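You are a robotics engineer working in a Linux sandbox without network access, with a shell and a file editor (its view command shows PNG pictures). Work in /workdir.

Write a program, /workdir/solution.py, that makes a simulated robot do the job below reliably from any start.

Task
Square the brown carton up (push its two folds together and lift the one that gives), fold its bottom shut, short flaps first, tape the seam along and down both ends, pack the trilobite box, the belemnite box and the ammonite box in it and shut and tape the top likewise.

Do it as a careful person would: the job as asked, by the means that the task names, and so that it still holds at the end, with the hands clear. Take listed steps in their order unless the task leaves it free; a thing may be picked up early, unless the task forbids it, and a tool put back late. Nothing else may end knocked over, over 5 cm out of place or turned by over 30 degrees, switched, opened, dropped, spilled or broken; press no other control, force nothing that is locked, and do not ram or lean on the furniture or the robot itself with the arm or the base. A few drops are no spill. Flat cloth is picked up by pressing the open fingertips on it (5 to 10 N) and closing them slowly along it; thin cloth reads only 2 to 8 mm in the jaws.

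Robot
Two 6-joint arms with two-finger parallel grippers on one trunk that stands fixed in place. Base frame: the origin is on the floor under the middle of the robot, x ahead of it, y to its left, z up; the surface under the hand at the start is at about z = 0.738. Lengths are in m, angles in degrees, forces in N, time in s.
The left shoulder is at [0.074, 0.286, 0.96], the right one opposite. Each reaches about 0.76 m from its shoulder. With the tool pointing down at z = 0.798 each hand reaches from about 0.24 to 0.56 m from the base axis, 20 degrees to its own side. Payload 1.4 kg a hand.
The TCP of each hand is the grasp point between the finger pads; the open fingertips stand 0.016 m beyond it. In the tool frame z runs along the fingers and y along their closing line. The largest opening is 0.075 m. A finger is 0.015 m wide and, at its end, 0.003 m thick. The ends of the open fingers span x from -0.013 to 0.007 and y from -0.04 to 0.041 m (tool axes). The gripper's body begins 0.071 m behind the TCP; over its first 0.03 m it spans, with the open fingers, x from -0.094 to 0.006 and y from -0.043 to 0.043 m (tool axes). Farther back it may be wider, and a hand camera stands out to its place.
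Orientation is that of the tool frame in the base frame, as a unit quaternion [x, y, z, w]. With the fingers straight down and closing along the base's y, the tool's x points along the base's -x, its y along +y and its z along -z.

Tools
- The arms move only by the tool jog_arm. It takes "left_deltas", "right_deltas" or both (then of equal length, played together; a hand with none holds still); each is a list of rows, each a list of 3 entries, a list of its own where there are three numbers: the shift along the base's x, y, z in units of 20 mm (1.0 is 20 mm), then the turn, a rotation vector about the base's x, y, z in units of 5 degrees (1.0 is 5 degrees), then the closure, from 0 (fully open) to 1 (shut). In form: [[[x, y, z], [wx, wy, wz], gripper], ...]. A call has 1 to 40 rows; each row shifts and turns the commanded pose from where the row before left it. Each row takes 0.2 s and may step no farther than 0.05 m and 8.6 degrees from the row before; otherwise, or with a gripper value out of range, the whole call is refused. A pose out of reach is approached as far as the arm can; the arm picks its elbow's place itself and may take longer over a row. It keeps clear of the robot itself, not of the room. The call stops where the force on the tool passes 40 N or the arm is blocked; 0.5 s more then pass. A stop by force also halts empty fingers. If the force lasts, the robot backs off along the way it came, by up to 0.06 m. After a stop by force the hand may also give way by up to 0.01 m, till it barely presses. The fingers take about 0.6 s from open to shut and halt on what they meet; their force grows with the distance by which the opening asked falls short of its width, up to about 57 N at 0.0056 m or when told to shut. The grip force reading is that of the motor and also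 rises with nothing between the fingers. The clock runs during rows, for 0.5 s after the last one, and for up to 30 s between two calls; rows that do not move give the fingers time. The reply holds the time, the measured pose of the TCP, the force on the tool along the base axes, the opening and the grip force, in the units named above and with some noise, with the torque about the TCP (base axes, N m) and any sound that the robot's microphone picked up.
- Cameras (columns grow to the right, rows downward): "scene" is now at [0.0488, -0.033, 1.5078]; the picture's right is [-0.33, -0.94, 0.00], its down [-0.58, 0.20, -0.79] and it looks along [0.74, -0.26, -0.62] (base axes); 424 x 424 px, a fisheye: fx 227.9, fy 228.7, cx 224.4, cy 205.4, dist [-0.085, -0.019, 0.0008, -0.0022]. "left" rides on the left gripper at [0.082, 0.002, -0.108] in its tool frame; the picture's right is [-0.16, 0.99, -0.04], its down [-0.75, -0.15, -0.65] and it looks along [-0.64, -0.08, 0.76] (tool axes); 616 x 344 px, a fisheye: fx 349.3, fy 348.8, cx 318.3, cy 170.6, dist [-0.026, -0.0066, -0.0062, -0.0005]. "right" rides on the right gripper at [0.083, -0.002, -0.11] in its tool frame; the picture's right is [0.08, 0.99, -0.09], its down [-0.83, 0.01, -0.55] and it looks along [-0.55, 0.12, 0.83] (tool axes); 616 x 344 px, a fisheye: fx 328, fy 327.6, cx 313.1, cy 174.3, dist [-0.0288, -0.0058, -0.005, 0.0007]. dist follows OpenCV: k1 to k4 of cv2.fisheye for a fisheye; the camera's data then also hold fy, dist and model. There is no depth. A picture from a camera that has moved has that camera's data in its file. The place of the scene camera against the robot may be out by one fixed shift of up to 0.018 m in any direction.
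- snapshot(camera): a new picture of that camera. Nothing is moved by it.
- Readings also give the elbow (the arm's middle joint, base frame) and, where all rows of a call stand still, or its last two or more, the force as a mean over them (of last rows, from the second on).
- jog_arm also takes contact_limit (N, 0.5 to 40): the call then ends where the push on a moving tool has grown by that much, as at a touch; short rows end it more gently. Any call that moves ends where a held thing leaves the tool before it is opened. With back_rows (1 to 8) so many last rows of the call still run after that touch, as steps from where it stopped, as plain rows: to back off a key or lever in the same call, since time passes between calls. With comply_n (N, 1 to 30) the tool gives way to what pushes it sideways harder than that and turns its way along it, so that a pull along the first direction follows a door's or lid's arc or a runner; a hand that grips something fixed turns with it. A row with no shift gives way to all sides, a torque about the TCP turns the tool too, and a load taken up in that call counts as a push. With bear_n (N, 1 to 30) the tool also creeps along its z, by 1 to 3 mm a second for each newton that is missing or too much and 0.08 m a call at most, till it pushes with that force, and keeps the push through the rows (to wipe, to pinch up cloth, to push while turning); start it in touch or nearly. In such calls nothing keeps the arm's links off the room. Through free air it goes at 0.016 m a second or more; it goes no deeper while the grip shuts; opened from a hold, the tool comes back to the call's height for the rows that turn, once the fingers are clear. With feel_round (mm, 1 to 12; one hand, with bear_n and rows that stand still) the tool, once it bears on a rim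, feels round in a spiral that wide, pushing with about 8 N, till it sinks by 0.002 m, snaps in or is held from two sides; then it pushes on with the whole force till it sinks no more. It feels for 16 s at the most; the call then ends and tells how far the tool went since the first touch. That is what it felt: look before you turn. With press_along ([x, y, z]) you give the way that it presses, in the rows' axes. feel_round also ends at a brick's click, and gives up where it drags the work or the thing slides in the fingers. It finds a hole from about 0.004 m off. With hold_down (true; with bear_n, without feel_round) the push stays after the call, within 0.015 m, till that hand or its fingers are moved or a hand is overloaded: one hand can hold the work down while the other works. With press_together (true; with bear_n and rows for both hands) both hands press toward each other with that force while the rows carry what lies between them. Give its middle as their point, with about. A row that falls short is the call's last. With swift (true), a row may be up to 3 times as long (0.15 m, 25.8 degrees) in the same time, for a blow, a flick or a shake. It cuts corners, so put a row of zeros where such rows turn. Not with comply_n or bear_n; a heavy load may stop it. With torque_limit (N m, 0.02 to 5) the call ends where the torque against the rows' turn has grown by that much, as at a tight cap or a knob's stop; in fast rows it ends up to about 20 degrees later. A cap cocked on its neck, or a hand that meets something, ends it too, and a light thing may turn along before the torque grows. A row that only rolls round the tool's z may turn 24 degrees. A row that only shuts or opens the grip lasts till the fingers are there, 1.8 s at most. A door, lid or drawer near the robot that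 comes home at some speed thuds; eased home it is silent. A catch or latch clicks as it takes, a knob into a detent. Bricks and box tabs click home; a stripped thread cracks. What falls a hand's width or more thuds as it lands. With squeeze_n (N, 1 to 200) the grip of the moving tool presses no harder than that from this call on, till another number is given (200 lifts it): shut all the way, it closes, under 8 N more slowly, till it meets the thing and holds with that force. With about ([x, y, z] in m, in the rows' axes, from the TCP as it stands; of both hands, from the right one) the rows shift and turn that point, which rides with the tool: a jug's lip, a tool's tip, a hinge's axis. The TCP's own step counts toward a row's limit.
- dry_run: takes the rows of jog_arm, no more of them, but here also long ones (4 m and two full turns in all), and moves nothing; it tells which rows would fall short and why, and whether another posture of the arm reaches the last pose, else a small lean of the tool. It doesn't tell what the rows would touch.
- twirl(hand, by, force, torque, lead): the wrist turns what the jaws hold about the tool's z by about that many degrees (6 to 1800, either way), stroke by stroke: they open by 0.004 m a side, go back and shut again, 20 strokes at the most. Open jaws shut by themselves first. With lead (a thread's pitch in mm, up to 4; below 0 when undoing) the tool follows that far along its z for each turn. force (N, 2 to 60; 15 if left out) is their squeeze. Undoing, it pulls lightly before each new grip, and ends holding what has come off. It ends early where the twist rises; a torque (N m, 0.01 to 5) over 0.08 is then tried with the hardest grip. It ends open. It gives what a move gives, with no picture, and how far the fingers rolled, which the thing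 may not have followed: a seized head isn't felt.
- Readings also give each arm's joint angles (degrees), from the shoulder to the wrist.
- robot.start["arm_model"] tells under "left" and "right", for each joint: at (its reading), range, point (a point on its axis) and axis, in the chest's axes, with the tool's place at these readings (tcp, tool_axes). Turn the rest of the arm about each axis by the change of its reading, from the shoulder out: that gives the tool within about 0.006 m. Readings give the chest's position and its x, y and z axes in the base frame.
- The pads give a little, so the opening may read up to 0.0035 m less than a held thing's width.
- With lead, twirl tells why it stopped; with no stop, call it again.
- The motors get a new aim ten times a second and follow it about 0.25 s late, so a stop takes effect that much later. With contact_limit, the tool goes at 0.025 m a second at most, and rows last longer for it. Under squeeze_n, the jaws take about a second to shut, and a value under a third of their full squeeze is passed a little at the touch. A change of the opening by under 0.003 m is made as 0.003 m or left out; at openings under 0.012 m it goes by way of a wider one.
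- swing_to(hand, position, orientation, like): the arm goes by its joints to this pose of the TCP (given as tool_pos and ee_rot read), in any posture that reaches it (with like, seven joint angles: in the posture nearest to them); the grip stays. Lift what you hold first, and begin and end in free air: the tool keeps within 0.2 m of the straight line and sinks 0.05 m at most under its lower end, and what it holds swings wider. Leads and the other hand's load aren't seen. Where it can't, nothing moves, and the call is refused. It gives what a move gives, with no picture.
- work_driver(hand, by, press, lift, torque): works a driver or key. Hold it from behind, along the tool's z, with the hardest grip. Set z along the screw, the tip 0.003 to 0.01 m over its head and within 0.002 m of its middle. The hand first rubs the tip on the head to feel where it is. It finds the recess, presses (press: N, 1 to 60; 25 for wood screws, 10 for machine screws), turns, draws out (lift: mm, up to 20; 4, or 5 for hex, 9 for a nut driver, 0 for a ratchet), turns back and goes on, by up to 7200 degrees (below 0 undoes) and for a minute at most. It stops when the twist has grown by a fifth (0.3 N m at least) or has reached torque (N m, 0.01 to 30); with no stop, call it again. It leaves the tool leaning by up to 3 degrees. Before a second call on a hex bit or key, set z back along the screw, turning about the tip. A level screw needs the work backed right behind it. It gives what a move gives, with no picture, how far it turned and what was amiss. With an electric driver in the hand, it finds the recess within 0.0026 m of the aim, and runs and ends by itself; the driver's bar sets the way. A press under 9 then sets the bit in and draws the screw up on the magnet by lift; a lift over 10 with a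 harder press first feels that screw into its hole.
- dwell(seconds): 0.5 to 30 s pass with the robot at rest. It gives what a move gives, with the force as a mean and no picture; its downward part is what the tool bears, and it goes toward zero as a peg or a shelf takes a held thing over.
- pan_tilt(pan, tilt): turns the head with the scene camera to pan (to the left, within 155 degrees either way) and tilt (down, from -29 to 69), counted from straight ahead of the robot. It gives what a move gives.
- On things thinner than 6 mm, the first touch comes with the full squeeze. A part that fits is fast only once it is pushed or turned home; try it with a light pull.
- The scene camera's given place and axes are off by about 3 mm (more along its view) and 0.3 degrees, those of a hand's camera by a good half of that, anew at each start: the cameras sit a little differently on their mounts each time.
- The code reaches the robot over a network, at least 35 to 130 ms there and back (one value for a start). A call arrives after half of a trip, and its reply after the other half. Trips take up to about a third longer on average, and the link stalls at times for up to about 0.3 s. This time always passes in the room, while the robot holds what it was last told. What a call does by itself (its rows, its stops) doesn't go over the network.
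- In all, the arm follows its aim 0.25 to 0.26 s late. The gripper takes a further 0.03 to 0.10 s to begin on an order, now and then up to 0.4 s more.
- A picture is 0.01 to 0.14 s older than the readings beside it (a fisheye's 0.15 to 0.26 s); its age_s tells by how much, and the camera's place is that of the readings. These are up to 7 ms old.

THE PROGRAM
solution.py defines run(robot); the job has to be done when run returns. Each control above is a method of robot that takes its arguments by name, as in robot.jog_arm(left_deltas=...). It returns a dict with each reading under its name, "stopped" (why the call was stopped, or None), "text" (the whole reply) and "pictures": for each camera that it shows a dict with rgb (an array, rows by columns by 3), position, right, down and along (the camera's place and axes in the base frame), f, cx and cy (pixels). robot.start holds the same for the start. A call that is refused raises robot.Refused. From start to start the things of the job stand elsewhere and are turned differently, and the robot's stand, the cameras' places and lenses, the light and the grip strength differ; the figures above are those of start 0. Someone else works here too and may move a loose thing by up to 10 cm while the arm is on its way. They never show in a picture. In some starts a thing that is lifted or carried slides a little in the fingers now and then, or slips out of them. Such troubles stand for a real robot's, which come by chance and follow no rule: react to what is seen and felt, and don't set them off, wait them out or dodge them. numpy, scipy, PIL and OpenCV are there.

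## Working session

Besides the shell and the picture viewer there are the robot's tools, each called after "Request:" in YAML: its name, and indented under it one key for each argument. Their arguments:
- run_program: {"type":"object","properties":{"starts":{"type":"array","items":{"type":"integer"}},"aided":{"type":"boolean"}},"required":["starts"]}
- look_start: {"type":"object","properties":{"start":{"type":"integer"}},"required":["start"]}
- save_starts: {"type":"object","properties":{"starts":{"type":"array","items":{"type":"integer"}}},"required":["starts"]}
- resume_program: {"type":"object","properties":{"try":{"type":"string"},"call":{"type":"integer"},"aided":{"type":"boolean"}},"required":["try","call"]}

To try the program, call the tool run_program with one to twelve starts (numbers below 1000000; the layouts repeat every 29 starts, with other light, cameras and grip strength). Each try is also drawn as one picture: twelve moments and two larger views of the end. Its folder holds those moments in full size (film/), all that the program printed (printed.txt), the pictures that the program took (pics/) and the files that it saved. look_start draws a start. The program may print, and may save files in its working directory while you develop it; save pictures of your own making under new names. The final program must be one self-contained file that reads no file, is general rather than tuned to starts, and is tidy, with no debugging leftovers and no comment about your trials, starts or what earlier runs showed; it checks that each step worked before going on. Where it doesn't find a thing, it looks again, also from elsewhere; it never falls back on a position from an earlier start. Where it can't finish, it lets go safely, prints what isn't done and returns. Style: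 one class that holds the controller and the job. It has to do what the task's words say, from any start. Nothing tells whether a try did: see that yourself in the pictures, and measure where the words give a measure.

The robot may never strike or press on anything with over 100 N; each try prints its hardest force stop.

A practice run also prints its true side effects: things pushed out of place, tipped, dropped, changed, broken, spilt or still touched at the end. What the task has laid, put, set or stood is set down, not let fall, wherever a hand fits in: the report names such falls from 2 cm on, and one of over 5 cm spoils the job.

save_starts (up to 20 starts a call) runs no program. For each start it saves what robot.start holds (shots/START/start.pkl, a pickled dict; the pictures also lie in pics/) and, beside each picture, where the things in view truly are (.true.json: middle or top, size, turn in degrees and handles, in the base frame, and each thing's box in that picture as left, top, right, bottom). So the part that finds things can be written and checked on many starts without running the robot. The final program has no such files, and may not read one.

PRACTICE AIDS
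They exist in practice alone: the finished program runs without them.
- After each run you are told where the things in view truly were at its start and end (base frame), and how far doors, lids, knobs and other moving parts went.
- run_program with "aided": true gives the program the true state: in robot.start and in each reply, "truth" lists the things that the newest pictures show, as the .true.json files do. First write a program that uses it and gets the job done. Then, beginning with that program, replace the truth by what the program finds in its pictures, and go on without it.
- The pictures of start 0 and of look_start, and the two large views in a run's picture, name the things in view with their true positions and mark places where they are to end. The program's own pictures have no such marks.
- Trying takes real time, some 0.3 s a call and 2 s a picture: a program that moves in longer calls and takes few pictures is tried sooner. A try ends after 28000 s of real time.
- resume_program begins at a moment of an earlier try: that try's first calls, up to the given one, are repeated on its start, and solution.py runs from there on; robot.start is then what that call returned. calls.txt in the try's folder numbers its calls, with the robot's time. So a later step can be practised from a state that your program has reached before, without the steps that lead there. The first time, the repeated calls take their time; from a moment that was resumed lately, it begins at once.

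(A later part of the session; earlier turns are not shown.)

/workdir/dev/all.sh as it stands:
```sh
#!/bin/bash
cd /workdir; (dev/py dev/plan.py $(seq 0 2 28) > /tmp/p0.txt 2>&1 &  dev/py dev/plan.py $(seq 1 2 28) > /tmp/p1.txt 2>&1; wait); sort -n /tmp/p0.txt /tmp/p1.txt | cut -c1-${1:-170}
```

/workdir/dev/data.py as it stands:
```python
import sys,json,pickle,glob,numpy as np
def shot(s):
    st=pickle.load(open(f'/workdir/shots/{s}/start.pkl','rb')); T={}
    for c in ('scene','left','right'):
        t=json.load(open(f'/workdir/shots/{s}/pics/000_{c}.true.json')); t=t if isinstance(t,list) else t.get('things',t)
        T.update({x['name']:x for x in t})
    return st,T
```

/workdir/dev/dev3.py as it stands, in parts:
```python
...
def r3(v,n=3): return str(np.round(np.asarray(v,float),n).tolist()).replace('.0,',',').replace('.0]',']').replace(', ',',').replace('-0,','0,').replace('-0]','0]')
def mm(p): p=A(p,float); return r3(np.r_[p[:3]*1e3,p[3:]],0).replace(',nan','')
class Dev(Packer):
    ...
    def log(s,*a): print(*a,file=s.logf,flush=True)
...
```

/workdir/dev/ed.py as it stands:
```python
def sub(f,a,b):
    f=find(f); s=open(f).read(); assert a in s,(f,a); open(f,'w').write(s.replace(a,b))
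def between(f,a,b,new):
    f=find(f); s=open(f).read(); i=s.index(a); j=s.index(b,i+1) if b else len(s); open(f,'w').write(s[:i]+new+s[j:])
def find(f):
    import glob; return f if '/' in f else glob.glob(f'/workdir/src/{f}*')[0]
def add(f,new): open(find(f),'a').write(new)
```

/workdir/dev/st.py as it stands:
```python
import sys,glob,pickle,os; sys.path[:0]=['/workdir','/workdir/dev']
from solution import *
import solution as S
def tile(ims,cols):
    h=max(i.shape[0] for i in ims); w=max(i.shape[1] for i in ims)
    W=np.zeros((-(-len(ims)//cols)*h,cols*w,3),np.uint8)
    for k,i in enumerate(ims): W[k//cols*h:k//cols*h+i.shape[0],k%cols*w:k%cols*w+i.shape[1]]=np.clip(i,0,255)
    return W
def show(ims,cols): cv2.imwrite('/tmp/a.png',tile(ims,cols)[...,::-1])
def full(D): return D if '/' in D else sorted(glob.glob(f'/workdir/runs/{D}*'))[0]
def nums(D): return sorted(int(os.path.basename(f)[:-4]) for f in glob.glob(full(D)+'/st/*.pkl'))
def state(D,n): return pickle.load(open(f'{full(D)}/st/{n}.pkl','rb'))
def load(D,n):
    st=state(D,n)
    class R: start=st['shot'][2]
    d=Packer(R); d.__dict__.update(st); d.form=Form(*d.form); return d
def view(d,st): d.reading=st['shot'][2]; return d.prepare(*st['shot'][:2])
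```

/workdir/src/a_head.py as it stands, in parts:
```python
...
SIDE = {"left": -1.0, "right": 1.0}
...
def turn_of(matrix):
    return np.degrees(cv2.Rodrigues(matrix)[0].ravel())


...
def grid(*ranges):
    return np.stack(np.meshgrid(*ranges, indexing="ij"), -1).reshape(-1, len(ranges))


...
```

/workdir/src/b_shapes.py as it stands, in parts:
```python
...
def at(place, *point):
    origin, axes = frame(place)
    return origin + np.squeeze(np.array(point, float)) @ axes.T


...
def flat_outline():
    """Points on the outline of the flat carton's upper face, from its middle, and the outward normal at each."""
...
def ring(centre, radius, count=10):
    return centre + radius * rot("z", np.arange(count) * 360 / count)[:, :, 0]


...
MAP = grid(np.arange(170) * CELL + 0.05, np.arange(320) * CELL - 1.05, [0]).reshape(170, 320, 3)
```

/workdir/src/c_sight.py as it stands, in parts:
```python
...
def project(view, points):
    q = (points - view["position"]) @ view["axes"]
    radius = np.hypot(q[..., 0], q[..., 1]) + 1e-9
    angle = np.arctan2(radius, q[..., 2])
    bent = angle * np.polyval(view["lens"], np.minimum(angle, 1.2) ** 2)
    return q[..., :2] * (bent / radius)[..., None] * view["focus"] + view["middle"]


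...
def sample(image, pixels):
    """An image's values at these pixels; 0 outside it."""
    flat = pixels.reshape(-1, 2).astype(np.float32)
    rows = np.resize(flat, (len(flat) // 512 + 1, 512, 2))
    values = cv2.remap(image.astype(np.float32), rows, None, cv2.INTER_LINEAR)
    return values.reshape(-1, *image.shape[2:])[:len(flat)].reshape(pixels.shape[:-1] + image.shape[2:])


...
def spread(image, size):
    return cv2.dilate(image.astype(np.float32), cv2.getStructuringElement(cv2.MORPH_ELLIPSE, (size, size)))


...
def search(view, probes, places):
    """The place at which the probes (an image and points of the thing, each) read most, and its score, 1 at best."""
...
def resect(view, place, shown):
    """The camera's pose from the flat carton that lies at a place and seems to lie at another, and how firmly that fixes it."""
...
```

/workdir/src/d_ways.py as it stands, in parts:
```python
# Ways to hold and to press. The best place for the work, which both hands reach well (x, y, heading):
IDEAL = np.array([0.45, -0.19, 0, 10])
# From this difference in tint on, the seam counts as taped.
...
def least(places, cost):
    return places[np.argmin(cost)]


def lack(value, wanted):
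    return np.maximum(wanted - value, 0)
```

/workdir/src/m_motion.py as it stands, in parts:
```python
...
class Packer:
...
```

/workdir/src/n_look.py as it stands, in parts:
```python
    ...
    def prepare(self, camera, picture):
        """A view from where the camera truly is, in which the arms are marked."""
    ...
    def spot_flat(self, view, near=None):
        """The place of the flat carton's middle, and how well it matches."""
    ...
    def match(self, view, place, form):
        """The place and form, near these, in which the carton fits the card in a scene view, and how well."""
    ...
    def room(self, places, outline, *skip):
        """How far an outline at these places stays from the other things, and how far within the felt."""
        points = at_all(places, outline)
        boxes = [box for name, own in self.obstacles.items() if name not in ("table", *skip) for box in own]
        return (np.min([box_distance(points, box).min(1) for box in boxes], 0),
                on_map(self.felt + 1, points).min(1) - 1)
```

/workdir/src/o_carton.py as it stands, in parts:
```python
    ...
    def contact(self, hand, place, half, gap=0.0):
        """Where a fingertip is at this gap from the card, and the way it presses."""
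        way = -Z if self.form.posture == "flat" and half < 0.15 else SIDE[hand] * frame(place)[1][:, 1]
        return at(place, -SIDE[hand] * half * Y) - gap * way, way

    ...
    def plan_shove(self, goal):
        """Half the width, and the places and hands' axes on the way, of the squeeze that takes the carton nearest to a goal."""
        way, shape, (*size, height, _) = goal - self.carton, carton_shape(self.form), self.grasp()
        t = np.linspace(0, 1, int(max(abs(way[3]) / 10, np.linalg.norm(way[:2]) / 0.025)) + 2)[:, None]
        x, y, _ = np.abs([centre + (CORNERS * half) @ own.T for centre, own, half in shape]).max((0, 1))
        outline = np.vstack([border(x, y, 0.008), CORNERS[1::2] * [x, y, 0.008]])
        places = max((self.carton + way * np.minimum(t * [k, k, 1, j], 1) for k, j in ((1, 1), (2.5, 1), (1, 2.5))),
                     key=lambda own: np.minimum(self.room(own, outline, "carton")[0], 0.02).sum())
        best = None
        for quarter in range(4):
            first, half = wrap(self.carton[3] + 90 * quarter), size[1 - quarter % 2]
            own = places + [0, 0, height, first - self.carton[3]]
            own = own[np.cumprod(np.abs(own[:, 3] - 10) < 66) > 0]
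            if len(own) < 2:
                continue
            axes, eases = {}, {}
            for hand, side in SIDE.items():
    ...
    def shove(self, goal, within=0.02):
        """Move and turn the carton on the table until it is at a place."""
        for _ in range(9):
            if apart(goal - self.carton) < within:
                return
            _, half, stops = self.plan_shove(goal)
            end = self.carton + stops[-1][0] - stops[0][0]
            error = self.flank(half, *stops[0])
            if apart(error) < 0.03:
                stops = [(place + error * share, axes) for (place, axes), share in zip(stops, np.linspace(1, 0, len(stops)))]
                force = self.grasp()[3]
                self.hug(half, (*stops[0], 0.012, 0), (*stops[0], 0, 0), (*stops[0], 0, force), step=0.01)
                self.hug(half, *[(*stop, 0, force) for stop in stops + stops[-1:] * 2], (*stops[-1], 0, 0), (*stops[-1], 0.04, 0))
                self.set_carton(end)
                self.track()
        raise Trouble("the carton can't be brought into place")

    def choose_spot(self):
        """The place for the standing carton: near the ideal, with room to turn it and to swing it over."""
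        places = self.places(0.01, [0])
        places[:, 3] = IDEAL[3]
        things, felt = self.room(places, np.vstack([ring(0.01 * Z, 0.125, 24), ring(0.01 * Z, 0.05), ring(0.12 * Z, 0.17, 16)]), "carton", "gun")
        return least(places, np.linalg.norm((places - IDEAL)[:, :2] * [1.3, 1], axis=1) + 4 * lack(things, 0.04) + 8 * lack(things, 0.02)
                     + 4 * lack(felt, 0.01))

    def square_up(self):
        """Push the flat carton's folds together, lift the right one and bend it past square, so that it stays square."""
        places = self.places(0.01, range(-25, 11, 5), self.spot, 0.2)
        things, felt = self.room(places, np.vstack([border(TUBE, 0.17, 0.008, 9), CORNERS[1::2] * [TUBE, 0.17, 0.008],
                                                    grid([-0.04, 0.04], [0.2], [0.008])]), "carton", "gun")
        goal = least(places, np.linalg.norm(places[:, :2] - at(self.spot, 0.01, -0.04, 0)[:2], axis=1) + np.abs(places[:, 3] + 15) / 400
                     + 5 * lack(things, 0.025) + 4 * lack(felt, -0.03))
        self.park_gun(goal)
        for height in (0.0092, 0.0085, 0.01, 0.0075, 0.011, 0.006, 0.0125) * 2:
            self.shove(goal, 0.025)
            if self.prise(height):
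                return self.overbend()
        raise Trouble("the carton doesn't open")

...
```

View /tmp/a.png

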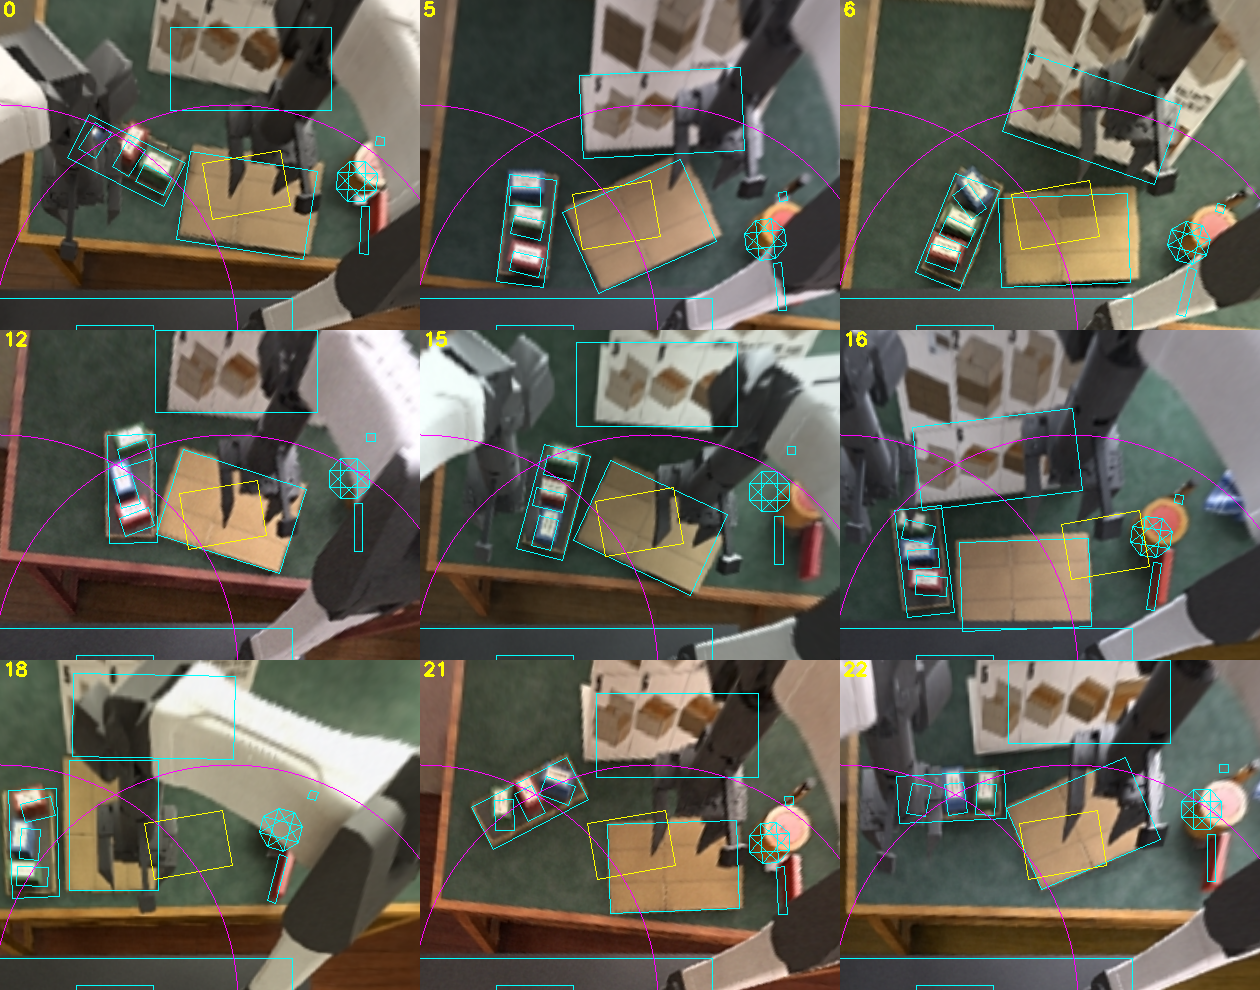

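```bash
cd /workdir && cat > /tmp/e.py <<'EOF'
from ed import *
sub('d_','[0.45, -0.19, 0, 10]','[0.45, -0.2, 0, 10]')
between('o_','        things, felt = self.room(places, np.vstack([ring(0.01 * Z, 0.125, 24)','    def square_up','''        outline = np.vstack([ring(0.01 * Z, 0.125, 24), ring(0.01 * Z, 0.05), ring(0.12 * Z, 0.17, 16)]) * [0.8, 1, 1]
        things, felt = self.room(places, outline, "carton", "gun")
        return least(places, (places - IDEAL)[:, :2] ** 2 @ [32, 12] + 3 * lack(things, 0.05) + 8 * lack(things, 0.025) + 6 * lack(felt, 0.025))

''')
between('o_','        places = max((self.carton + way * np.minimum','        best = None','''        courses = [self.carton + way * np.minimum(t * [k, k, 1, j], 1) - np.minimum(2 - np.abs(4 * t - 2), 1) * [back, aside, 0, 0]
                   for back, aside in ((0, 0), (0.025, 0), (0, 0.025), (0.025, 0.025), (0.045, 0)) for k, j in ((1, 1), (2.5, 1), (1, 2.5))]
        places = least(courses, [lack(self.room(own, outline, "carton")[0], 0.02).sum() + i / 3000 for i, own in enumerate(courses)])
''')
sub('o_','''"""Where a fingertip is at this gap from the card, and the way it presses."""''','''"""Where a fingertip is at this gap from the card, of which a wide one leads upward, and the way it presses."""''')
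sub('o_','''half * Y) - gap * way, way''','''half * Y) - min(gap, 0.027) * way + lack(0.027, gap) * Z, way''')
sub('o_','''(*stops[-1], 0, 0), (*stops[-1], 0.04, 0))''','''*[(*stops[-1], gap, 0) for gap in (0, 0.02, 0.06)])''')
EOF
dev/py /tmp/e.py && dev/re; SKIP="packing" dev/all.sh 220 | sed -E 's/ t[0-9]+\+[0-9]+//; s/ R0//'
```

```text
0 [450,-310] sh10 2stancl-0.34 prisel:bel-11 square_l:bel-10 
1 [450,-200] sh8 3standr0.11 
2 [450,-200] sh7 
3 [450,-200] sh6 
4 [450,-200] sh7 
5 [410,-220] sh7 3standr0.09 
6 [430,-260] sh7 5shove-0.07 
7 [450,-200] sh7 
8 [450,-200] sh7 
9 [450,-210] sh7 
10 [450,-220] sh7 
11 [450,-200] sh7 
12 [450,-280] sh8 2stancl-0.01 
13 [450,-200] sh7 
15 [440,-270] sh8 2stancl-0.10 prisel:amm-9 square_l:amm-7 
16 [400,-210] sh7 3standr-0.57 
17 [450,-210] sh7 
18 [450,-200] sh8 
19 [420,-220] sh7 
21 [450,-210] sh7 
22 [450,-270] sh9 2stancl-0.17 put_gunr:tab-11 prisel:bel-10 
23 [450,-200] sh7 
24 [450,-200] sh7 
25 [450,-200] sh7 
26 [450,-200] sh7 
27 [450,-200] sh7 
28 [450,-200] sh7 
```

```bash
cd /workdir && sed -i 's/self.shove(goal, 0.025)/self.shove(goal, 0.018)/' src/o_carton.py && dev/re && cat > dev/sum <<'EOF'
#!/usr/bin/env python3
"""sum [n | run numbers] : a few lines for each of the last n runs"""
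import sys,glob,re,collections,numpy as np
R=sorted(glob.glob('/workdir/runs/*_start*')); a=sys.argv[1:] or ['1']
R=R[-int(a[0]):] if len(a[0])<3 else [r for r in R if r.split('/')[-1][:3] in a]
for D in R:
    try: L=open(D+'/log.txt').read().splitlines()
    except OSError: print(D[14:],open(D+'/printed.txt').read()[-300:]); continue
    step='';out=[];E=[];marks=[];n=0;near={};c=collections.Counter();t=0
    for l in L:
        m=re.match(r'(\d+) t(\d+) (\S+)',l)
        if m: n,t,w=int(m[1]),m[2],m[3]
        if l.startswith('=='): step=l.split()[1]; marks.append(l.split()[-1])
        m=re.search(r'seen.*moved (\d+).*q(\S+) ?(err\[(-?\d+),(-?\d+)\](\S+))?',l)
        if m:
            if m[3]: E.append((int(m[4]),int(m[5])))
            if float(m[2])<.6 or int(m[1])>25 or m[3] and np.hypot(*E[-1])>13: out.append(f'{n}:seen mv{m[1]} q{m[2]} {m[3] or ""}')
        if 'STOP' in l: out.append(f'{n}:{w} '+l[l.index('STOP'):][:70])
        if 'out of reach' in l: out.append(f'{n}:{w} reach')
        if 'thud' in l: out.append(f'{n}:thud')
        if l.startswith('TROUBLE'): out.append(l[-260:])
        if l.startswith('!') and l.split()[2:3]==['False']: c[step+l.split()[1]+'F']+=1
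        if l.startswith('! lay_strip'): c['strips']+=1
        if l.startswith('! plan_box'): c['picks']+=1
        if l.startswith('! plan_stand'): c['stands']+=1
        if l.startswith('! plan_short'): c['shorts']+=1
        if l.startswith('! plan_long'): c['longs']+=1
        if 'travel<flank' in l: c['flanks']+=1
        if l.startswith('  note [') and 'is_taped' in w:
            v=eval(l[7:]); out.append('tape%d/%.2f'%(len(v),min(v+[9])))
        for k,v in re.findall(r"'(\w:[^']*)': (-\d+)",l):
            if int(v)<-8 and 'pick_up' not in w and not('put_down' in w and 'board' in k): near[w.split('<')[-1][:7]+k[:5]]=v
    norm=dict(strips=4,stands=2,shorts=4,longs=4)
    print(D[14:],f'L{int(D.split("start")[1])%29} t{t}','['+' '.join(marks[2:])+']','err',np.median(E,0) if E else '',*[f'{k}={v}' for k,v in c.items() if norm.get(k)!=v],*[k+v for k,v in near.items()])
    if out: print('    '+'; '.join(out if len(out)<14 else out[:11]+['...']+out[-2:]))
EOF
chmod +x dev/sum; cat > dev/lr <<'EOF'
#!/bin/bash
# lr RUN from to : log lines of these calls
awk -v a=$2 -v b=$3 '/^[0-9]+ t/{n=$1} n>=a&&n<=b' /workdir/runs/$1*/log.txt | sed -E "s/ w0//g; s/sweep<//; s/<(fold_flaps|lay_strip|shove|pack|square_up)//; s/ (ftf|btf|ltf|rtf)=-?[0-4]\b//g; s/ +/ /g; ${Q:-s/ q\[[^]]*\]//g}" | grep -vE "^ # [0-9]* (scene|left|right) *$|${4:-settle}" | cut -c1-${W:-180}
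EOF
chmod +x dev/lr; dev/sum 077
```

```text
077_start17 L17 t836 [281 301 351 431] err [5. 0.] picks=3 strips=2 flanks=3 packr:amm-11
    429:jaws<let_go reach; 443:jaws<let_go reach
```

Request:
run_program:
  starts: [2032,2037,2039,2044,2050]
  aided: true

```text
start 2032: the program ran to its end; ended at 986 s after 520 calls; force stops 0; side effects: none; picture: runs/078_start2032/film.png
truly, at the start (base frame, m): brown carton middle [0.363, -0.082, 0.747], turned -69.0 degrees; trilobite box middle [0.529, 0.13, 0.772], turned -80.0 degrees; brown carton inside top [0.326, -0.096, 0.819], turned -69.0 degrees; belemnite box middle [0.454, 0.141, 0.772], turned 92.0 degrees; ammonite box middle [0.37, 0.155, 0.772], turned 78.0 degrees; brown carton left bottom flap middle [0.28, -0.081, 0.754], turned to 0.0 degrees (shut 90.0, open 0.0); brown carton front bottom flap middle [0.287, -0.11, 0.747], turned to 0.0 degrees (shut 90.0, open 0.0); brown carton left wall middle [0.352, -0.054, 0.754], turned to 2.0 degrees (shut 90.0, open 0.0); loan board middle [0.446, 0.152, 0.752], turned 81.0 degrees; brown carton back bottom flap middle [0.337, -0.241, 0.756], turned to 0.0 degrees (shut 90.0, open 0.0); brown carton back wall middle [0.413, -0.213, 0.756], turned to 178.0 degrees (shut 90.0, open 0.0); brown carton left top flap middle [0.425, -0.026, 0.754], turned to 0.0 degrees (shut 90.0, open 0.0); brown carton front top flap middle [0.439, -0.053, 0.747], turned to 0.0 degrees (shut 90.0, open 0.0); brown carton back top flap middle [0.489, -0.184, 0.756], turned to 0.0 degrees (shut 90.0, open 0.0); red tape gun middle [0.378, -0.459, 0.775], turned 23.0 degrees; carton leaflet middle [0.694, -0.262, 0.878], turned -94.0 degrees
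truly, at the end (base frame, m): ammonite box middle [0.465, -0.196, 0.767], turned -173.0 degrees; brown carton back top flap middle [0.409, -0.202, 0.838], turned to 90.3 degrees (shut 90.0, open 0.0); brown carton front top flap middle [0.481, -0.194, 0.838], turned to 90.3 degrees (shut 90.0, open 0.0); red tape gun middle [0.376, -0.46, 0.775], turned 23.0 degrees; brown carton left wall middle [0.433, -0.097, 0.793], turned to 89.8 degrees (shut 90.0, open 0.0); brown carton back wall middle [0.374, -0.207, 0.793], turned to 90.2 degrees (shut 90.0, open 0.0); brown carton right wall middle [0.457, -0.299, 0.793], turned to 89.8 degrees (shut 90.0, open 0.0); polishing cloth middle [0.487, -0.745, 0.773], its own corners [[0.472, -0.729, 0.747], [0.505, -0.838, 0.754], [0.512, -0.686, 0.798], [0.513, -0.628, 0.746]], 19% lying open; loan board middle [0.446, 0.152, 0.752], turned 81.0 degrees; carton leaflet middle [0.759, -0.266, 0.878], turned -100.0 degrees
truly, parts that move: brown carton left bottom flap turns from 90 (shut) to 0 (open) degrees: 0 at the start, 0 to 125.1 on the way, 89.7 at the end; brown carton front bottom flap turns from 90 (shut) to 0 (open) degrees: 0 at the start, -0.9 to 90.4 on the way, 90 at the end; brown carton left wall turns from 90 (shut) to 0 (open) degrees: 2 at the start, 2 to 135 on the way, 89.8 at the end; brown carton back bottom flap turns from 90 (shut) to 0 (open) degrees: 0 at the start, -5 to 90.4 on the way, 90 at the end; brown carton back wall turns from 90 (shut) to 0 (open) degrees: 178 at the start, 45 to 178 on the way, 90.2 at the end; brown carton left top flap turns from 90 (shut) to 0 (open) degrees: 0 at the start, 0 to 110.8 on the way, 90 at the end; brown carton front top flap turns from 90 (shut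) to 0 (open) degrees: 0 at the start, -4.5 to 90.4 on the way, 90.3 at the end; brown carton back top flap turns from 90 (shut) to 0 (open) degrees: 0 at the start, -10.2 to 90.4 on the way, 90.3 at the end

start 2037: the program ran to its end; ended at 890 s after 457 calls; force stops 0; side effects: none; picture: runs/078_start2037/film.png
truly, at the start (base frame, m): brown carton middle [0.446, -0.199, 0.737], turned -116.0 degrees; trilobite box middle [0.294, 0.064, 0.763], turned -103.0 degrees; brown carton inside top [0.41, -0.182, 0.809], turned -116.0 degrees; belemnite box middle [0.387, 0.063, 0.763], turned 100.0 degrees; ammonite box middle [0.455, 0.067, 0.763], turned 98.0 degrees; brown carton back bottom flap middle [0.311, -0.29, 0.746], turned to 0.0 degrees (shut 90.0, open 0.0); brown carton front bottom flap middle [0.372, -0.164, 0.737], turned to 0.0 degrees (shut 90.0, open 0.0); brown carton left bottom flap middle [0.389, -0.138, 0.743], turned to 0.0 degrees (shut 90.0, open 0.0); brown carton right bottom flap middle [0.301, -0.318, 0.739], turned to -0.0 degrees (shut 90.0, open 0.0); brown carton back wall middle [0.384, -0.325, 0.746], turned to 178.0 degrees (shut 90.0, open 0.0); brown carton left wall middle [0.459, -0.172, 0.743], turned to 2.0 degrees (shut 90.0, open 0.0); brown carton back top flap middle [0.457, -0.361, 0.746], turned to 0.0 degrees (shut 90.0, open 0.0); brown carton front top flap middle [0.519, -0.235, 0.737], turned to 0.0 degrees (shut 90.0, open 0.0); brown carton left top flap middle [0.528, -0.206, 0.743], turned to 0.0 degrees (shut 90.0, open 0.0); loan board middle [0.376, 0.062, 0.741], turned 94.0 degrees
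truly, at the end (base frame, m): brown carton middle [0.528, -0.183, 0.782], turned -82.0 degrees; ammonite box middle [0.48, -0.19, 0.758], turned 8.0 degrees; brown carton back top flap middle [0.421, -0.199, 0.828], turned to 90.3 degrees (shut 90.0, open 0.0); red tape gun middle [0.397, -0.618, 0.764], turned -15.0 degrees; brown carton front top flap middle [0.493, -0.188, 0.828], turned to 90.3 degrees (shut 90.0, open 0.0); brown carton left wall middle [0.443, -0.092, 0.782], turned to 89.3 degrees (shut 90.0, open 0.0); brown carton right top flap middle [0.465, -0.259, 0.824], turned to 90.0 degrees (shut 90.0, open 0.0); brown carton back wall middle [0.386, -0.204, 0.782], turned to 90.7 degrees (shut 90.0, open 0.0); brown carton back bottom flap middle [0.421, -0.199, 0.737], turned to 90.0 degrees (shut 90.0, open 0.0); brown carton right wall middle [0.47, -0.294, 0.782], turned to 89.3 degrees (shut 90.0, open 0.0); loan board middle [0.376, 0.062, 0.741], turned 94.0 degrees; polishing cloth middle [0.492, -0.871, 0.762], its own corners [[0.478, -0.855, 0.736], [0.509, -0.965, 0.743], [0.519, -0.813, 0.787], [0.521, -0.755, 0.736]], 19% lying open; carton leaflet middle [0.738, -0.342, 0.868], turned -95.0 degrees
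truly, parts that move: brown carton back bottom flap turns from 90 (shut) to 0 (open) degrees: 0 at the start, -5.7 to 90.4 on the way, 90 at the end; brown carton front bottom flap turns from 90 (shut) to 0 (open) degrees: 0 at the start, -0.1 to 90.4 on the way, 90 at the end; brown carton left bottom flap turns from 90 (shut) to 0 (open) degrees: 0 at the start, 0 to 124 on the way, 89.7 at the end; brown carton right bottom flap turns from 90 (shut) to 0 (open) degrees: -0 at the start, -0 to 119.7 on the way, 89.7 at the end; brown carton back wall turns from 90 (shut) to 0 (open) degrees: 178 at the start, 45 to 178 on the way, 90.7 at the end; brown carton left wall turns from 90 (shut) to 0 (open) degrees: 2 at the start, 2 to 135 on the way, 89.3 at the end; brown carton back top flap turns from 90 (shut) to 0 (open) degrees: 0 at the start, -2.3 to 90.4 on the way, 90.3 at the end; brown carton front top flap turns from 90 (shut) to 0 (open) degrees: 0 at the start, -4.4 to 90.4 on the way, 90.3 at the end

start 2039: the program ran to its end; ended at 292 s after 133 calls; force stops 0; side effects: none; picture: runs/078_start2039/film.png
truly, at the start (base frame, m): brown carton middle [0.378, -0.141, 0.745], turned -99.0 degrees; trilobite box middle [0.44, 0.089, 0.77], turned -65.0 degrees; brown carton inside top [0.339, -0.135, 0.817], turned -99.0 degrees; belemnite box middle [0.504, 0.022, 0.77], turned 59.0 degrees; ammonite box middle [0.366, 0.152, 0.77], turned 28.0 degrees; loan board middle [0.43, 0.089, 0.749], turned 50.0 degrees; brown carton left bottom flap middle [0.306, -0.1, 0.752], turned to 0.0 degrees (shut 90.0, open 0.0); brown carton front bottom flap middle [0.297, -0.129, 0.745], turned to 0.0 degrees (shut 90.0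, open 0.0); brown carton left wall middle [0.382, -0.112, 0.752], turned to 2.0 degrees (shut 90.0, open 0.0); brown carton back bottom flap middle [0.277, -0.267, 0.754], turned to 0.0 degrees (shut 90.0, open 0.0); brown carton back wall middle [0.357, -0.28, 0.754], turned to 178.0 degrees (shut 90.0, open 0.0); brown carton left top flap middle [0.459, -0.123, 0.752], turned to 0.0 degrees (shut 90.0, open 0.0); brown carton front top flap middle [0.458, -0.153, 0.745], turned to 0.0 degrees (shut 90.0, open 0.0); brown carton back top flap middle [0.437, -0.292, 0.754], turned to 0.0 degrees (shut 90.0, open 0.0)
truly, at the end (base frame, m): brown carton middle [0.378, -0.141, 0.745], turned -99.0 degrees; trilobite box middle [0.44, 0.089, 0.77], turned -65.0 degrees; brown carton inside top [0.339, -0.135, 0.817], turned -99.0 degrees; belemnite box middle [0.504, 0.022, 0.77], turned 59.0 degrees; ammonite box middle [0.366, 0.152, 0.77], turned 28.0 degrees; brown carton right bottom flap middle [0.276, -0.298, 0.748], turned to -0.0 degrees (shut 90.0, open 0.0); brown carton back bottom flap middle [0.277, -0.267, 0.754], turned to 0.0 degrees (shut 90.0, open 0.0); brown carton right wall middle [0.353, -0.31, 0.748], turned to 2.0 degrees (shut 90.0, open 0.0); red tape gun middle [0.447, -0.53, 0.772], turned -19.0 degrees; brown carton back wall middle [0.357, -0.28, 0.754], turned to 178.0 degrees (shut 90.0, open 0.0)
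truly, parts that move: brown carton left bottom flap turns from 90 (shut) to 0 (open) degrees: 0 at the start, 0 to 0 on the way, 0 at the end; brown carton front bottom flap turns from 90 (shut) to 0 (open) degrees: 0 at the start, 0 to 0 on the way, 0 at the end; brown carton left wall turns from 90 (shut) to 0 (open) degrees: 2 at the start, 2 to 2 on the way, 2 at the end; brown carton back bottom flap turns from 90 (shut) to 0 (open) degrees: 0 at the start, 0 to 0 on the way, 0 at the end; brown carton back wall turns from 90 (shut) to 0 (open) degrees: 178 at the start, 178 to 178 on the way, 178 at the end; brown carton left top flap turns from 90 (shut) to 0 (open) degrees: 0 at the start, 0 to 0 on the way, 0 at the end; brown carton front top flap turns from 90 (shut) to 0 (open) degrees: 0 at the start, 0 to 0 on the way, 0 at the end; brown carton back top flap turns from 90 (shut) to 0 (open) degrees: 0 at the start, 0 to 0 on the way, 0 at the end

start 2044: the program ran to its end; ended at 295 s after 155 calls; force stops 0; side effects: loan left is still touched; loan left top is still touched; picture: runs/078_start2044/film.png
truly, at the start (base frame, m): brown carton middle [0.478, -0.094, 0.733], turned -100.0 degrees; trilobite box middle [0.365, 0.268, 0.758], turned -177.0 degrees; brown carton inside top [0.439, -0.087, 0.805], turned -100.0 degrees; belemnite box middle [0.361, 0.184, 0.758], turned -160.0 degrees; ammonite box middle [0.376, 0.111, 0.758], turned 24.0 degrees; loan board middle [0.369, 0.174, 0.737], turned -174.0 degrees; brown carton front bottom flap middle [0.398, -0.08, 0.733], turned to 0.0 degrees (shut 90.0, open 0.0); brown carton back bottom flap middle [0.374, -0.218, 0.742], turned to 0.0 degrees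 (shut 90.0, open 0.0); brown carton left bottom flap middle [0.407, -0.051, 0.739], turned to 0.0 degrees (shut 90.0, open 0.0); brown carton back wall middle [0.454, -0.232, 0.742], turned to 178.0 degrees (shut 90.0, open 0.0); brown carton left wall middle [0.483, -0.064, 0.739], turned to 2.0 degrees (shut 90.0, open 0.0); brown carton left top flap middle [0.559, -0.077, 0.739], turned to 0.0 degrees (shut 90.0, open 0.0); brown carton front top flap middle [0.558, -0.108, 0.733], turned to 0.0 degrees (shut 90.0, open 0.0); brown carton back top flap middle [0.534, -0.246, 0.742], turned to 0.0 degrees (shut 90.0, open 0.0); red tape gun middle [0.422, -0.466, 0.76], turned -24.0 degrees
truly, at the end (base frame, m): brown carton middle [0.376, -0.185, 0.835], turned -6.0 degrees; trilobite box middle [0.365, 0.268, 0.758], turned -177.0 degrees; brown carton inside top [0.444, -0.232, 0.837], turned -6.0 degrees; belemnite box middle [0.361, 0.184, 0.758], turned -160.0 degrees; ammonite box middle [0.376, 0.111, 0.758], turned 24.0 degrees; brown carton left top flap middle [0.452, -0.118, 0.923], turned to 22.4 degrees (shut 90.0, open 0.0); brown carton left wall middle [0.445, -0.192, 0.937], turned to 88.4 degrees (shut 90.0, open 0.0); brown carton front top flap middle [0.385, -0.104, 0.835], turned to 0.5 degrees (shut 90.0, open 0.0); brown carton back top flap middle [0.527, -0.119, 0.835], turned to 0.6 degrees (shut 90.0, open 0.0); brown carton left bottom flap middle [0.439, -0.251, 0.905], turned to 60.8 degrees (shut 90.0, open 0.0); brown carton back wall middle [0.519, -0.2, 0.835], turned to 91.6 degrees (shut 90.0, open 0.0); brown carton right top flap middle [0.458, -0.116, 0.734], turned to 1.3 degrees (shut 90.0, open 0.0); brown carton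 front bottom flap middle [0.368, -0.266, 0.835], turned to -1.0 degrees (shut 90.0, open 0.0); brown carton back bottom flap middle [0.512, -0.281, 0.835], turned to -1.4 degrees (shut 90.0, open 0.0); carton leaflet middle [0.759, -0.246, 0.864], turned -97.0 degrees; loan board middle [0.369, 0.174, 0.737], turned -174.0 degrees
truly, parts that move: brown carton front bottom flap turns from 90 (shut) to 0 (open) degrees: 0 at the start, -2.7 to 0.3 on the way, -1 at the end; brown carton back bottom flap turns from 90 (shut) to 0 (open) degrees: 0 at the start, -3.5 to 2.9 on the way, -1.4 at the end; brown carton left bottom flap turns from 90 (shut) to 0 (open) degrees: 0 at the start, 0 to 126.5 on the way, 60.8 at the end; brown carton back wall turns from 90 (shut) to 0 (open) degrees: 178 at the start, 45 to 178 on the way, 91.6 at the end; brown carton left wall turns from 90 (shut) to 0 (open) degrees: 2 at the start, 2 to 135 on the way, 88.4 at the end; brown carton left top flap turns from 90 (shut) to 0 (open) degrees: 0 at the start, 0 to 22.7 on the way, 22.4 at the end; brown carton front top flap turns from 90 (shut) to 0 (open) degrees: 0 at the start, -0.2 to 2.5 on the way, 0.5 at the end; brown carton back top flap turns from 90 (shut) to 0 (open) degrees: 0 at the start, -0.1 to 1.6 on the way, 0.6 at the end

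start 2050: the program ran to its end; ended at 1101 s after 559 calls; force stops 0; side effects: loan front top is still touched; picture: runs/078_start2050/film.png
truly, at the start (base frame, m): brown carton middle [0.386, -0.104, 0.735], turned -110.0 degrees; trilobite box middle [0.505, 0.149, 0.76], turned 149.0 degrees; brown carton inside top [0.348, -0.091, 0.807], turned -110.0 degrees; belemnite box middle [0.593, 0.187, 0.76], turned -56.0 degrees; ammonite box middle [0.415, 0.118, 0.76], turned -57.0 degrees; brown carton left wall middle [0.396, -0.076, 0.741], turned to 2.0 degrees (shut 90.0, open 0.0); brown carton back wall middle [0.339, -0.236, 0.744], turned to 178.0 degrees (shut 90.0, open 0.0); brown carton front bottom flap middle [0.309, -0.077, 0.735], turned to 0.0 degrees (shut 90.0, open 0.0); brown carton left bottom flap middle [0.323, -0.05, 0.741], turned to 0.0 degrees (shut 90.0, open 0.0); brown carton front top flap middle [0.462, -0.132, 0.735], turned to 0.0 degrees (shut 90.0, open 0.0); brown carton back bottom flap middle [0.262, -0.209, 0.744], turned to 0.0 degrees (shut 90.0, open 0.0); brown carton left top flap middle [0.469, -0.102, 0.741], turned to 0.0 degrees (shut 90.0, open 0.0); brown carton back top flap middle [0.415, -0.264, 0.744], turned to 0.0 degrees (shut 90.0, open 0.0); loan board middle [0.505, 0.149, 0.739], turned 108.0 degrees; red tape gun middle [0.456, -0.521, 0.762], turned 9.0 degrees; carton leaflet middle [0.769, -0.259, 0.866], turned -82.0 degrees
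truly, at the end (base frame, m): brown carton middle [0.343, -0.211, 0.781], turned 84.0 degrees; belemnite box middle [0.398, -0.151, 0.759], turned -9.0 degrees; ammonite box middle [0.393, -0.215, 0.756], turned 173.0 degrees; brown carton right top flap middle [0.422, -0.153, 0.823], turned to 89.0 degrees (shut 90.0, open 0.0); brown carton front top flap middle [0.378, -0.215, 0.832], turned to 81.0 degrees (shut 90.0, open 0.0); brown carton right wall middle [0.426, -0.117, 0.781], turned to 89.9 degrees (shut 90.0, open 0.0); brown carton back top flap middle [0.473, -0.225, 0.859], turned to 21.5 degrees (shut 90.0, open 0.0); brown carton back wall middle [0.486, -0.226, 0.781], turned to 90.1 degrees (shut 90.0, open 0.0); brown carton left top flap middle [0.408, -0.285, 0.823], turned to 89.1 degrees (shut 90.0, open 0.0); brown carton left wall middle [0.404, -0.32, 0.781], turned to 89.9 degrees (shut 90.0, open 0.0); red tape gun middle [0.41, -0.612, 0.762], turned 20.0 degrees; loan board middle [0.503, 0.149, 0.739], turned 108.0 degrees; carton leaflet middle [0.769, -0.259, 0.866], turned -82.0 degrees; polishing cloth middle [0.573, -0.782, 0.76], its own corners [[0.557, -0.768, 0.734], [0.597, -0.874, 0.741], [0.594, -0.722, 0.786], [0.591, -0.664, 0.734]], 19% lying open
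truly, parts that move: brown carton left wall turns from 90 (shut) to 0 (open) degrees: 2 at the start, 2 to 135 on the way, 89.9 at the end; brown carton back wall turns from 90 (shut) to 0 (open) degrees: 178 at the start, 45 to 178 on the way, 90.1 at the end; brown carton front bottom flap turns from 90 (shut) to 0 (open) degrees: 0 at the start, -1.5 to 90.4 on the way, 90 at the end; brown carton left bottom flap turns from 90 (shut) to 0 (open) degrees: 0 at the start, 0 to 110.9 on the way, 89.7 at the end; brown carton front top flap turns from 90 (shut) to 0 (open) degrees: 0 at the start, -3 to 90.4 on the way, 81 at the end; brown carton back bottom flap turns from 90 (shut) to 0 (open) degrees: 0 at the start, -5.2 to 90.4 on the way, 90 at the end; brown carton left top flap turns from 90 (shut) to 0 (open) degrees: 0 at the start, 0 to 107.9 on the way, 89.1 at the end; brown carton back top flap turns from 90 (shut) to 0 (open) degrees: 0 at the start, -7.9 to 52.9 on the way, 21.5 at the end
```

```bash
cd /workdir; dev/sum 5
```

```text
078_start2032 L2 t986 [23 78 90 140 220 229 261 299 339 378 428 506 DONE] err [3. 0.] flanks=12 2priseF=2 stands=4 7is_openF=2 picks=12
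    21:seen mv1 q0.95 err[72,26]nan; 37:seen mv3 q0.96 err[-73,-31]nan; 40:seen mv13 q0.96 err[-76,20]nan; 42:seen mv1 q0.96 err[-76,20]nan; 47:seen mv2 q0.96 err[-76,21]nan; 49:seen mv1 q0.96 err[-76,21]nan; 54:seen mv16 q0.96 err[-76,20]nan; 56:seen mv0 q0.96 err[-76,20]nan; 59:seen mv8 q0.96 err[-75,19]nan; 61:seen mv0 q0.96 err[-75,19]nan; tape7/0.59; ...; tape8/0.54; tape7/0.56
078_start2037 L7 t890 [23 63 75 125 207 216 231 252 273 312 362 443 DONE] err [ 2. -2.] flanks=10 stands=3 picks=10
    21:seen mv0 q0.98 err[16,0]0; tape6/0.80; 159:seen mv49 q0.91 err[8,-5]-0; tape4/0.78; 214:seen mv24 q0.93 err[-39,-4]0; tape8/0.70; tape8/0.72
078_start2039 L9 t291 [113] err [-18.   -7.5]
    21:seen mv11 q0.88 err[-26,-7]-0; 47:seen mv8 q0.89 err[-35,-6]3; TROUBLE the tape gun can't be picked up
078_start2044 L14 t295 [23 78 90] err [1. 0.] flanks=7 2priseF=2 stands=1 shorts=3 longs=5 flankr:car-24
    21:seen mv0 q0.98 err[-11,7]1; 98:seen mv51 q0.89 err[2,0]-3; 106:seen mv44 q0.92 err[1,-2]-2; 116:seen mv111 q0.74 err[24,23]-27; 118:seen mv50 q0.79 err[6,9]-88; 121:seen mv53 q0.81 err[7,9]-88; TROUBLE the far flap doesn't fold
078_start2050 L20 t1101 [23 58 70 133 213 222 254 294 332 370 422] err [3.  1.5] flanks=7 stands=4 shorts=5 longs=5 strips=6 7is_openF=2 picks=12 12lay_stripF=4
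    83:seen mv30 q0.70 err[3,2]-0; 86:seen mv43 q0.72 err[0,3]0; tape6/0.38; 166:seen mv58 q0.74 err[10,-1]-1; 171:seen mv15 q0.65 err[13,-2]-1; tape5/0.32; 220:seen mv28 q0.83 err[-37,1]0; 220:seen mv29 q0.84 err[6,2]0; 224:seen mv17 q0.77 err[15,0]-3; 231:seen mv55 q0.83 err[-39,-3]2; 231:seen mv31 q0.85 err[4,4]2; ...; tape4/0.00; TROUBLE the tape doesn't stick
```

```bash
cd /workdir
sed -i 's#/workdir/runs/$1\*/log.txt#$(ls -d /workdir/runs/*$1* | tail -n 1)/log.txt#' dev/lr; sed -i "s#sorted(glob.glob(f'/workdir/runs/{D}\*'))\[0\]#sorted(glob.glob(f'/workdir/runs/{D}*' if len(D)==3 else f'/workdir/runs/*{D}'))[-1]#" dev/st.py
sed -i "s/if m\[3\]: E.append/if m[3] and (m[6]!='nan' or int(step)>2): E.append/; s/or m\[3\] and np.hypot/or m[3] and (m[6]!='nan' or int(step)>2) and np.hypot/" dev/sum
grep -n "lea=" runs/078_start2032/log.txt | cut -c1-200 | head -3
cat > dev/t_cal.py <<'EOF'
from st import *
ims=[]
for D in sys.argv[1:]:
    N=[n for n in nums(D) if n<24]; S_=[state(D,n) for n in N]; d=load(D,N[1]); T=S_[-1]['truth']; c=T['brown carton']; tp=np.r_[c['centre'][:2],c['centre'][2]-.002,c['yaw']+90]; tp[:3]=at(tp,0,-.07,0)
    print(D,'true',mm(tp),'scene',mm(d.carton),'final',mm(S_[-1]['carton']),'sight',mm(S_[-1]['sight']),*[r3(S_[-1]['offset'][h],1) for h in SIDE])
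    for st in S_:
        if st['shot'][0]=='scene' or 'survey' not in st['shot'][3]: continue
        v=view(d,st); sh,q=d.spot_flat(v,d.carton); f=resect(v,d.carton,sh)
        print('  ',v['camera'],mm(sh),'%.2f'%q,f and (mm(f[0]-v['position']),r3(turn_of(f[1]@v['axes'].T),1)))
        im=v['rgb'].astype(np.uint8).copy()
        for vv,pl,col in((v,sh,(255,0,0)),)+((((dict(v,position=f[0],axes=f[1]),d.carton,(0,255,0)),)) if f else ()):
            for p in project(vv,at(pl,flat_outline()[0])): cv2.circle(im,(int(p[0]),int(p[1])),2,col,-1)
        ims.append(cv2.resize(im,None,fx=.6,fy=.6,interpolation=cv2.INTER_AREA))
show(ims,4)
EOF
dev/py dev/t_cal.py 2039
```

```text
299:235 t476 stand_up r [412,-139,950] e[0,-1,2] w0 q[1,14,138,-28,32,78]  C=[561,-164,819,-164,0] btf=0 lea=[729,-261,878,-97,0]
313:244 t496 jaws<stand_up l [479,-201,901] e[0,-1,6] w0 q[59,55,94,-58,102,-78]  C=[584,-169,819,-156,0] btf=2 lea=[759,-266,878,-100,0]
2039 true [367,-210,743,-9] scene [352,-220,740,-9] final [352,-220,740,-9] sight [0,0,0] [0,0,0,0,0,0] [0,0,0,0,0,0]
   left [416,-238,740,-16] 0.41 None
   left [284,-224,740,-14] 0.34 ('[8,-4,4]', '[1.9,3.5,0.2]')
   left [371,-231,740,-9] 0.57 ('[-10,2,4]', '[1.8,1.2,1.5]')
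   left [375,-231,740,-6] 0.50 ('[-8,2,-4]', '[1.5,1.6,1]')
   right [360,-204,740,-9] 0.83 ('[-27,-6,-3]', '[-1.5,-2.6,-1.3]')
   right [357,-208,740,-6] 0.54 ('[-14,-14,-8]', '[1.2,-2.1,-0.8]')
   right [336,-223,740,-14] 0.63 None
   right [364,-220,740,-5] 0.79 ('[-22,-15,2]', '[1.8,-1.7,-1.2]')
```

View /tmp/a.png

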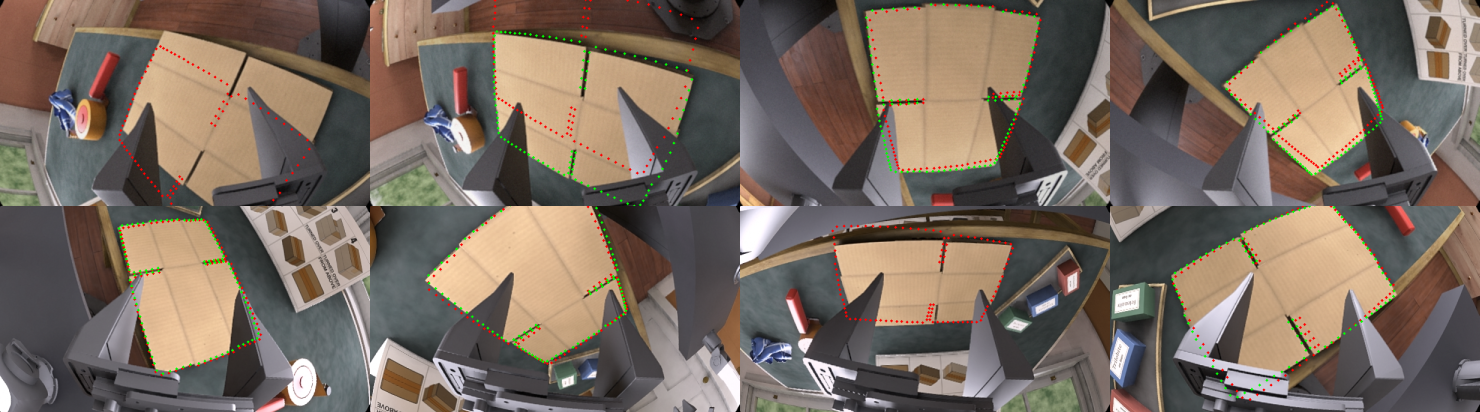

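```bash
cd /workdir && cat > /tmp/t.py <<'EOF'
from st import *
from data import shot
out=[];ims=[]
for s in [*range(29),*range(1001,1021)]:
    st,T=shot(s)
    if 'brown carton' not in T: continue
    class R: start=st
    d=Packer(R); c=T['brown carton']; d.table=c['centre'][2]-.002; v=d.prepare('scene',st['pictures']['scene'])
    tp=np.r_[c['centre'][:2],d.table,c['yaw']+90]; tp[:3]=at(tp,0,-.07,0)
    px=project(v,at(tp,grid(np.linspace(-.08,.08,7),np.linspace(-.13,.13,9),[.01]))); t=sample(v['tint'],px)[sample(v['clear']*v['card'],px)>.8]
    if len(t)<5: continue
    card=np.median(t,0)
    felt=cv2.medianBlur((sample(v["felt"]*v["clear"],project(v,MAP+d.table*Z))>.5).astype(np.uint8),13); hull=cv2.fillConvexPoly(felt.copy(),cv2.convexHull(cv2.findNonZero(felt)),1)
    band=(spread(hull,9)>hull)&(MAP[...,0]<.4); px=project(v,MAP[band]+d.table*Z); r=sample(v['tint'],px)[sample(v['clear'],px)>.9]
    dist=np.linalg.norm(r-card,axis=1); rim=np.median(r[dist<np.percentile(dist,25)],0)
    out.append((np.linalg.norm(rim-card),s,r3(card,2),r3(rim-card,2),r3(np.percentile(np.abs(t-card),90,axis=0),2)))
for o in sorted(out)[:10]: print('%.2f'%o[0],*o[1:])
for D in('2039','2037','2044'):
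    n=nums(D)[0]; d=load(D,n); v=view(d,state(D,n)); ims+= [cv2.resize(a[120:300,120:340],None,fx=2,fy=2) for a in(v['rgb'],np.dstack([v['card'],v['felt'],1-v['clear']])*255)]
show(ims[::2]+ims[1::2],3)
EOF
dev/py /tmp/t.py
```

```text
0.01 1012 [0.78,0.42,0.14] [0.01,0.01,0] [0.17,0.19,0.21]
0.04 22 [0.8,0.43,0.23] [0.03,0.02,-0.01] [0.16,0.17,0.18]
0.06 19 [1.03,0.68,0.56] [-0.02,0.05,-0.01] [0.14,0.13,0.15]
0.06 10 [0.88,0.57,0.33] [0.03,-0.05,0.01] [0.12,0.14,0.17]
0.07 1002 [0.8,0.48,0.24] [0.04,-0.04,0.02] [0.08,0.09,0.1]
0.09 1013 [0.81,0.52,0.31] [-0.03,-0.02,-0.08] [0.05,0.05,0.05]
0.09 26 [0.99,0.71,0.58] [-0.03,-0.09,0] [0.18,0.19,0.21]
0.10 4 [0.8,0.51,0.36] [0.06,-0.07,0.01] [0.06,0.06,0.06]
0.10 17 [0.93,0.62,0.33] [-0.03,-0.04,-0.09] [0.1,0.11,0.12]
0.10 1014 [0.93,0.58,0.23] [-0.06,-0.03,-0.07] [0.06,0.06,0.07]
```

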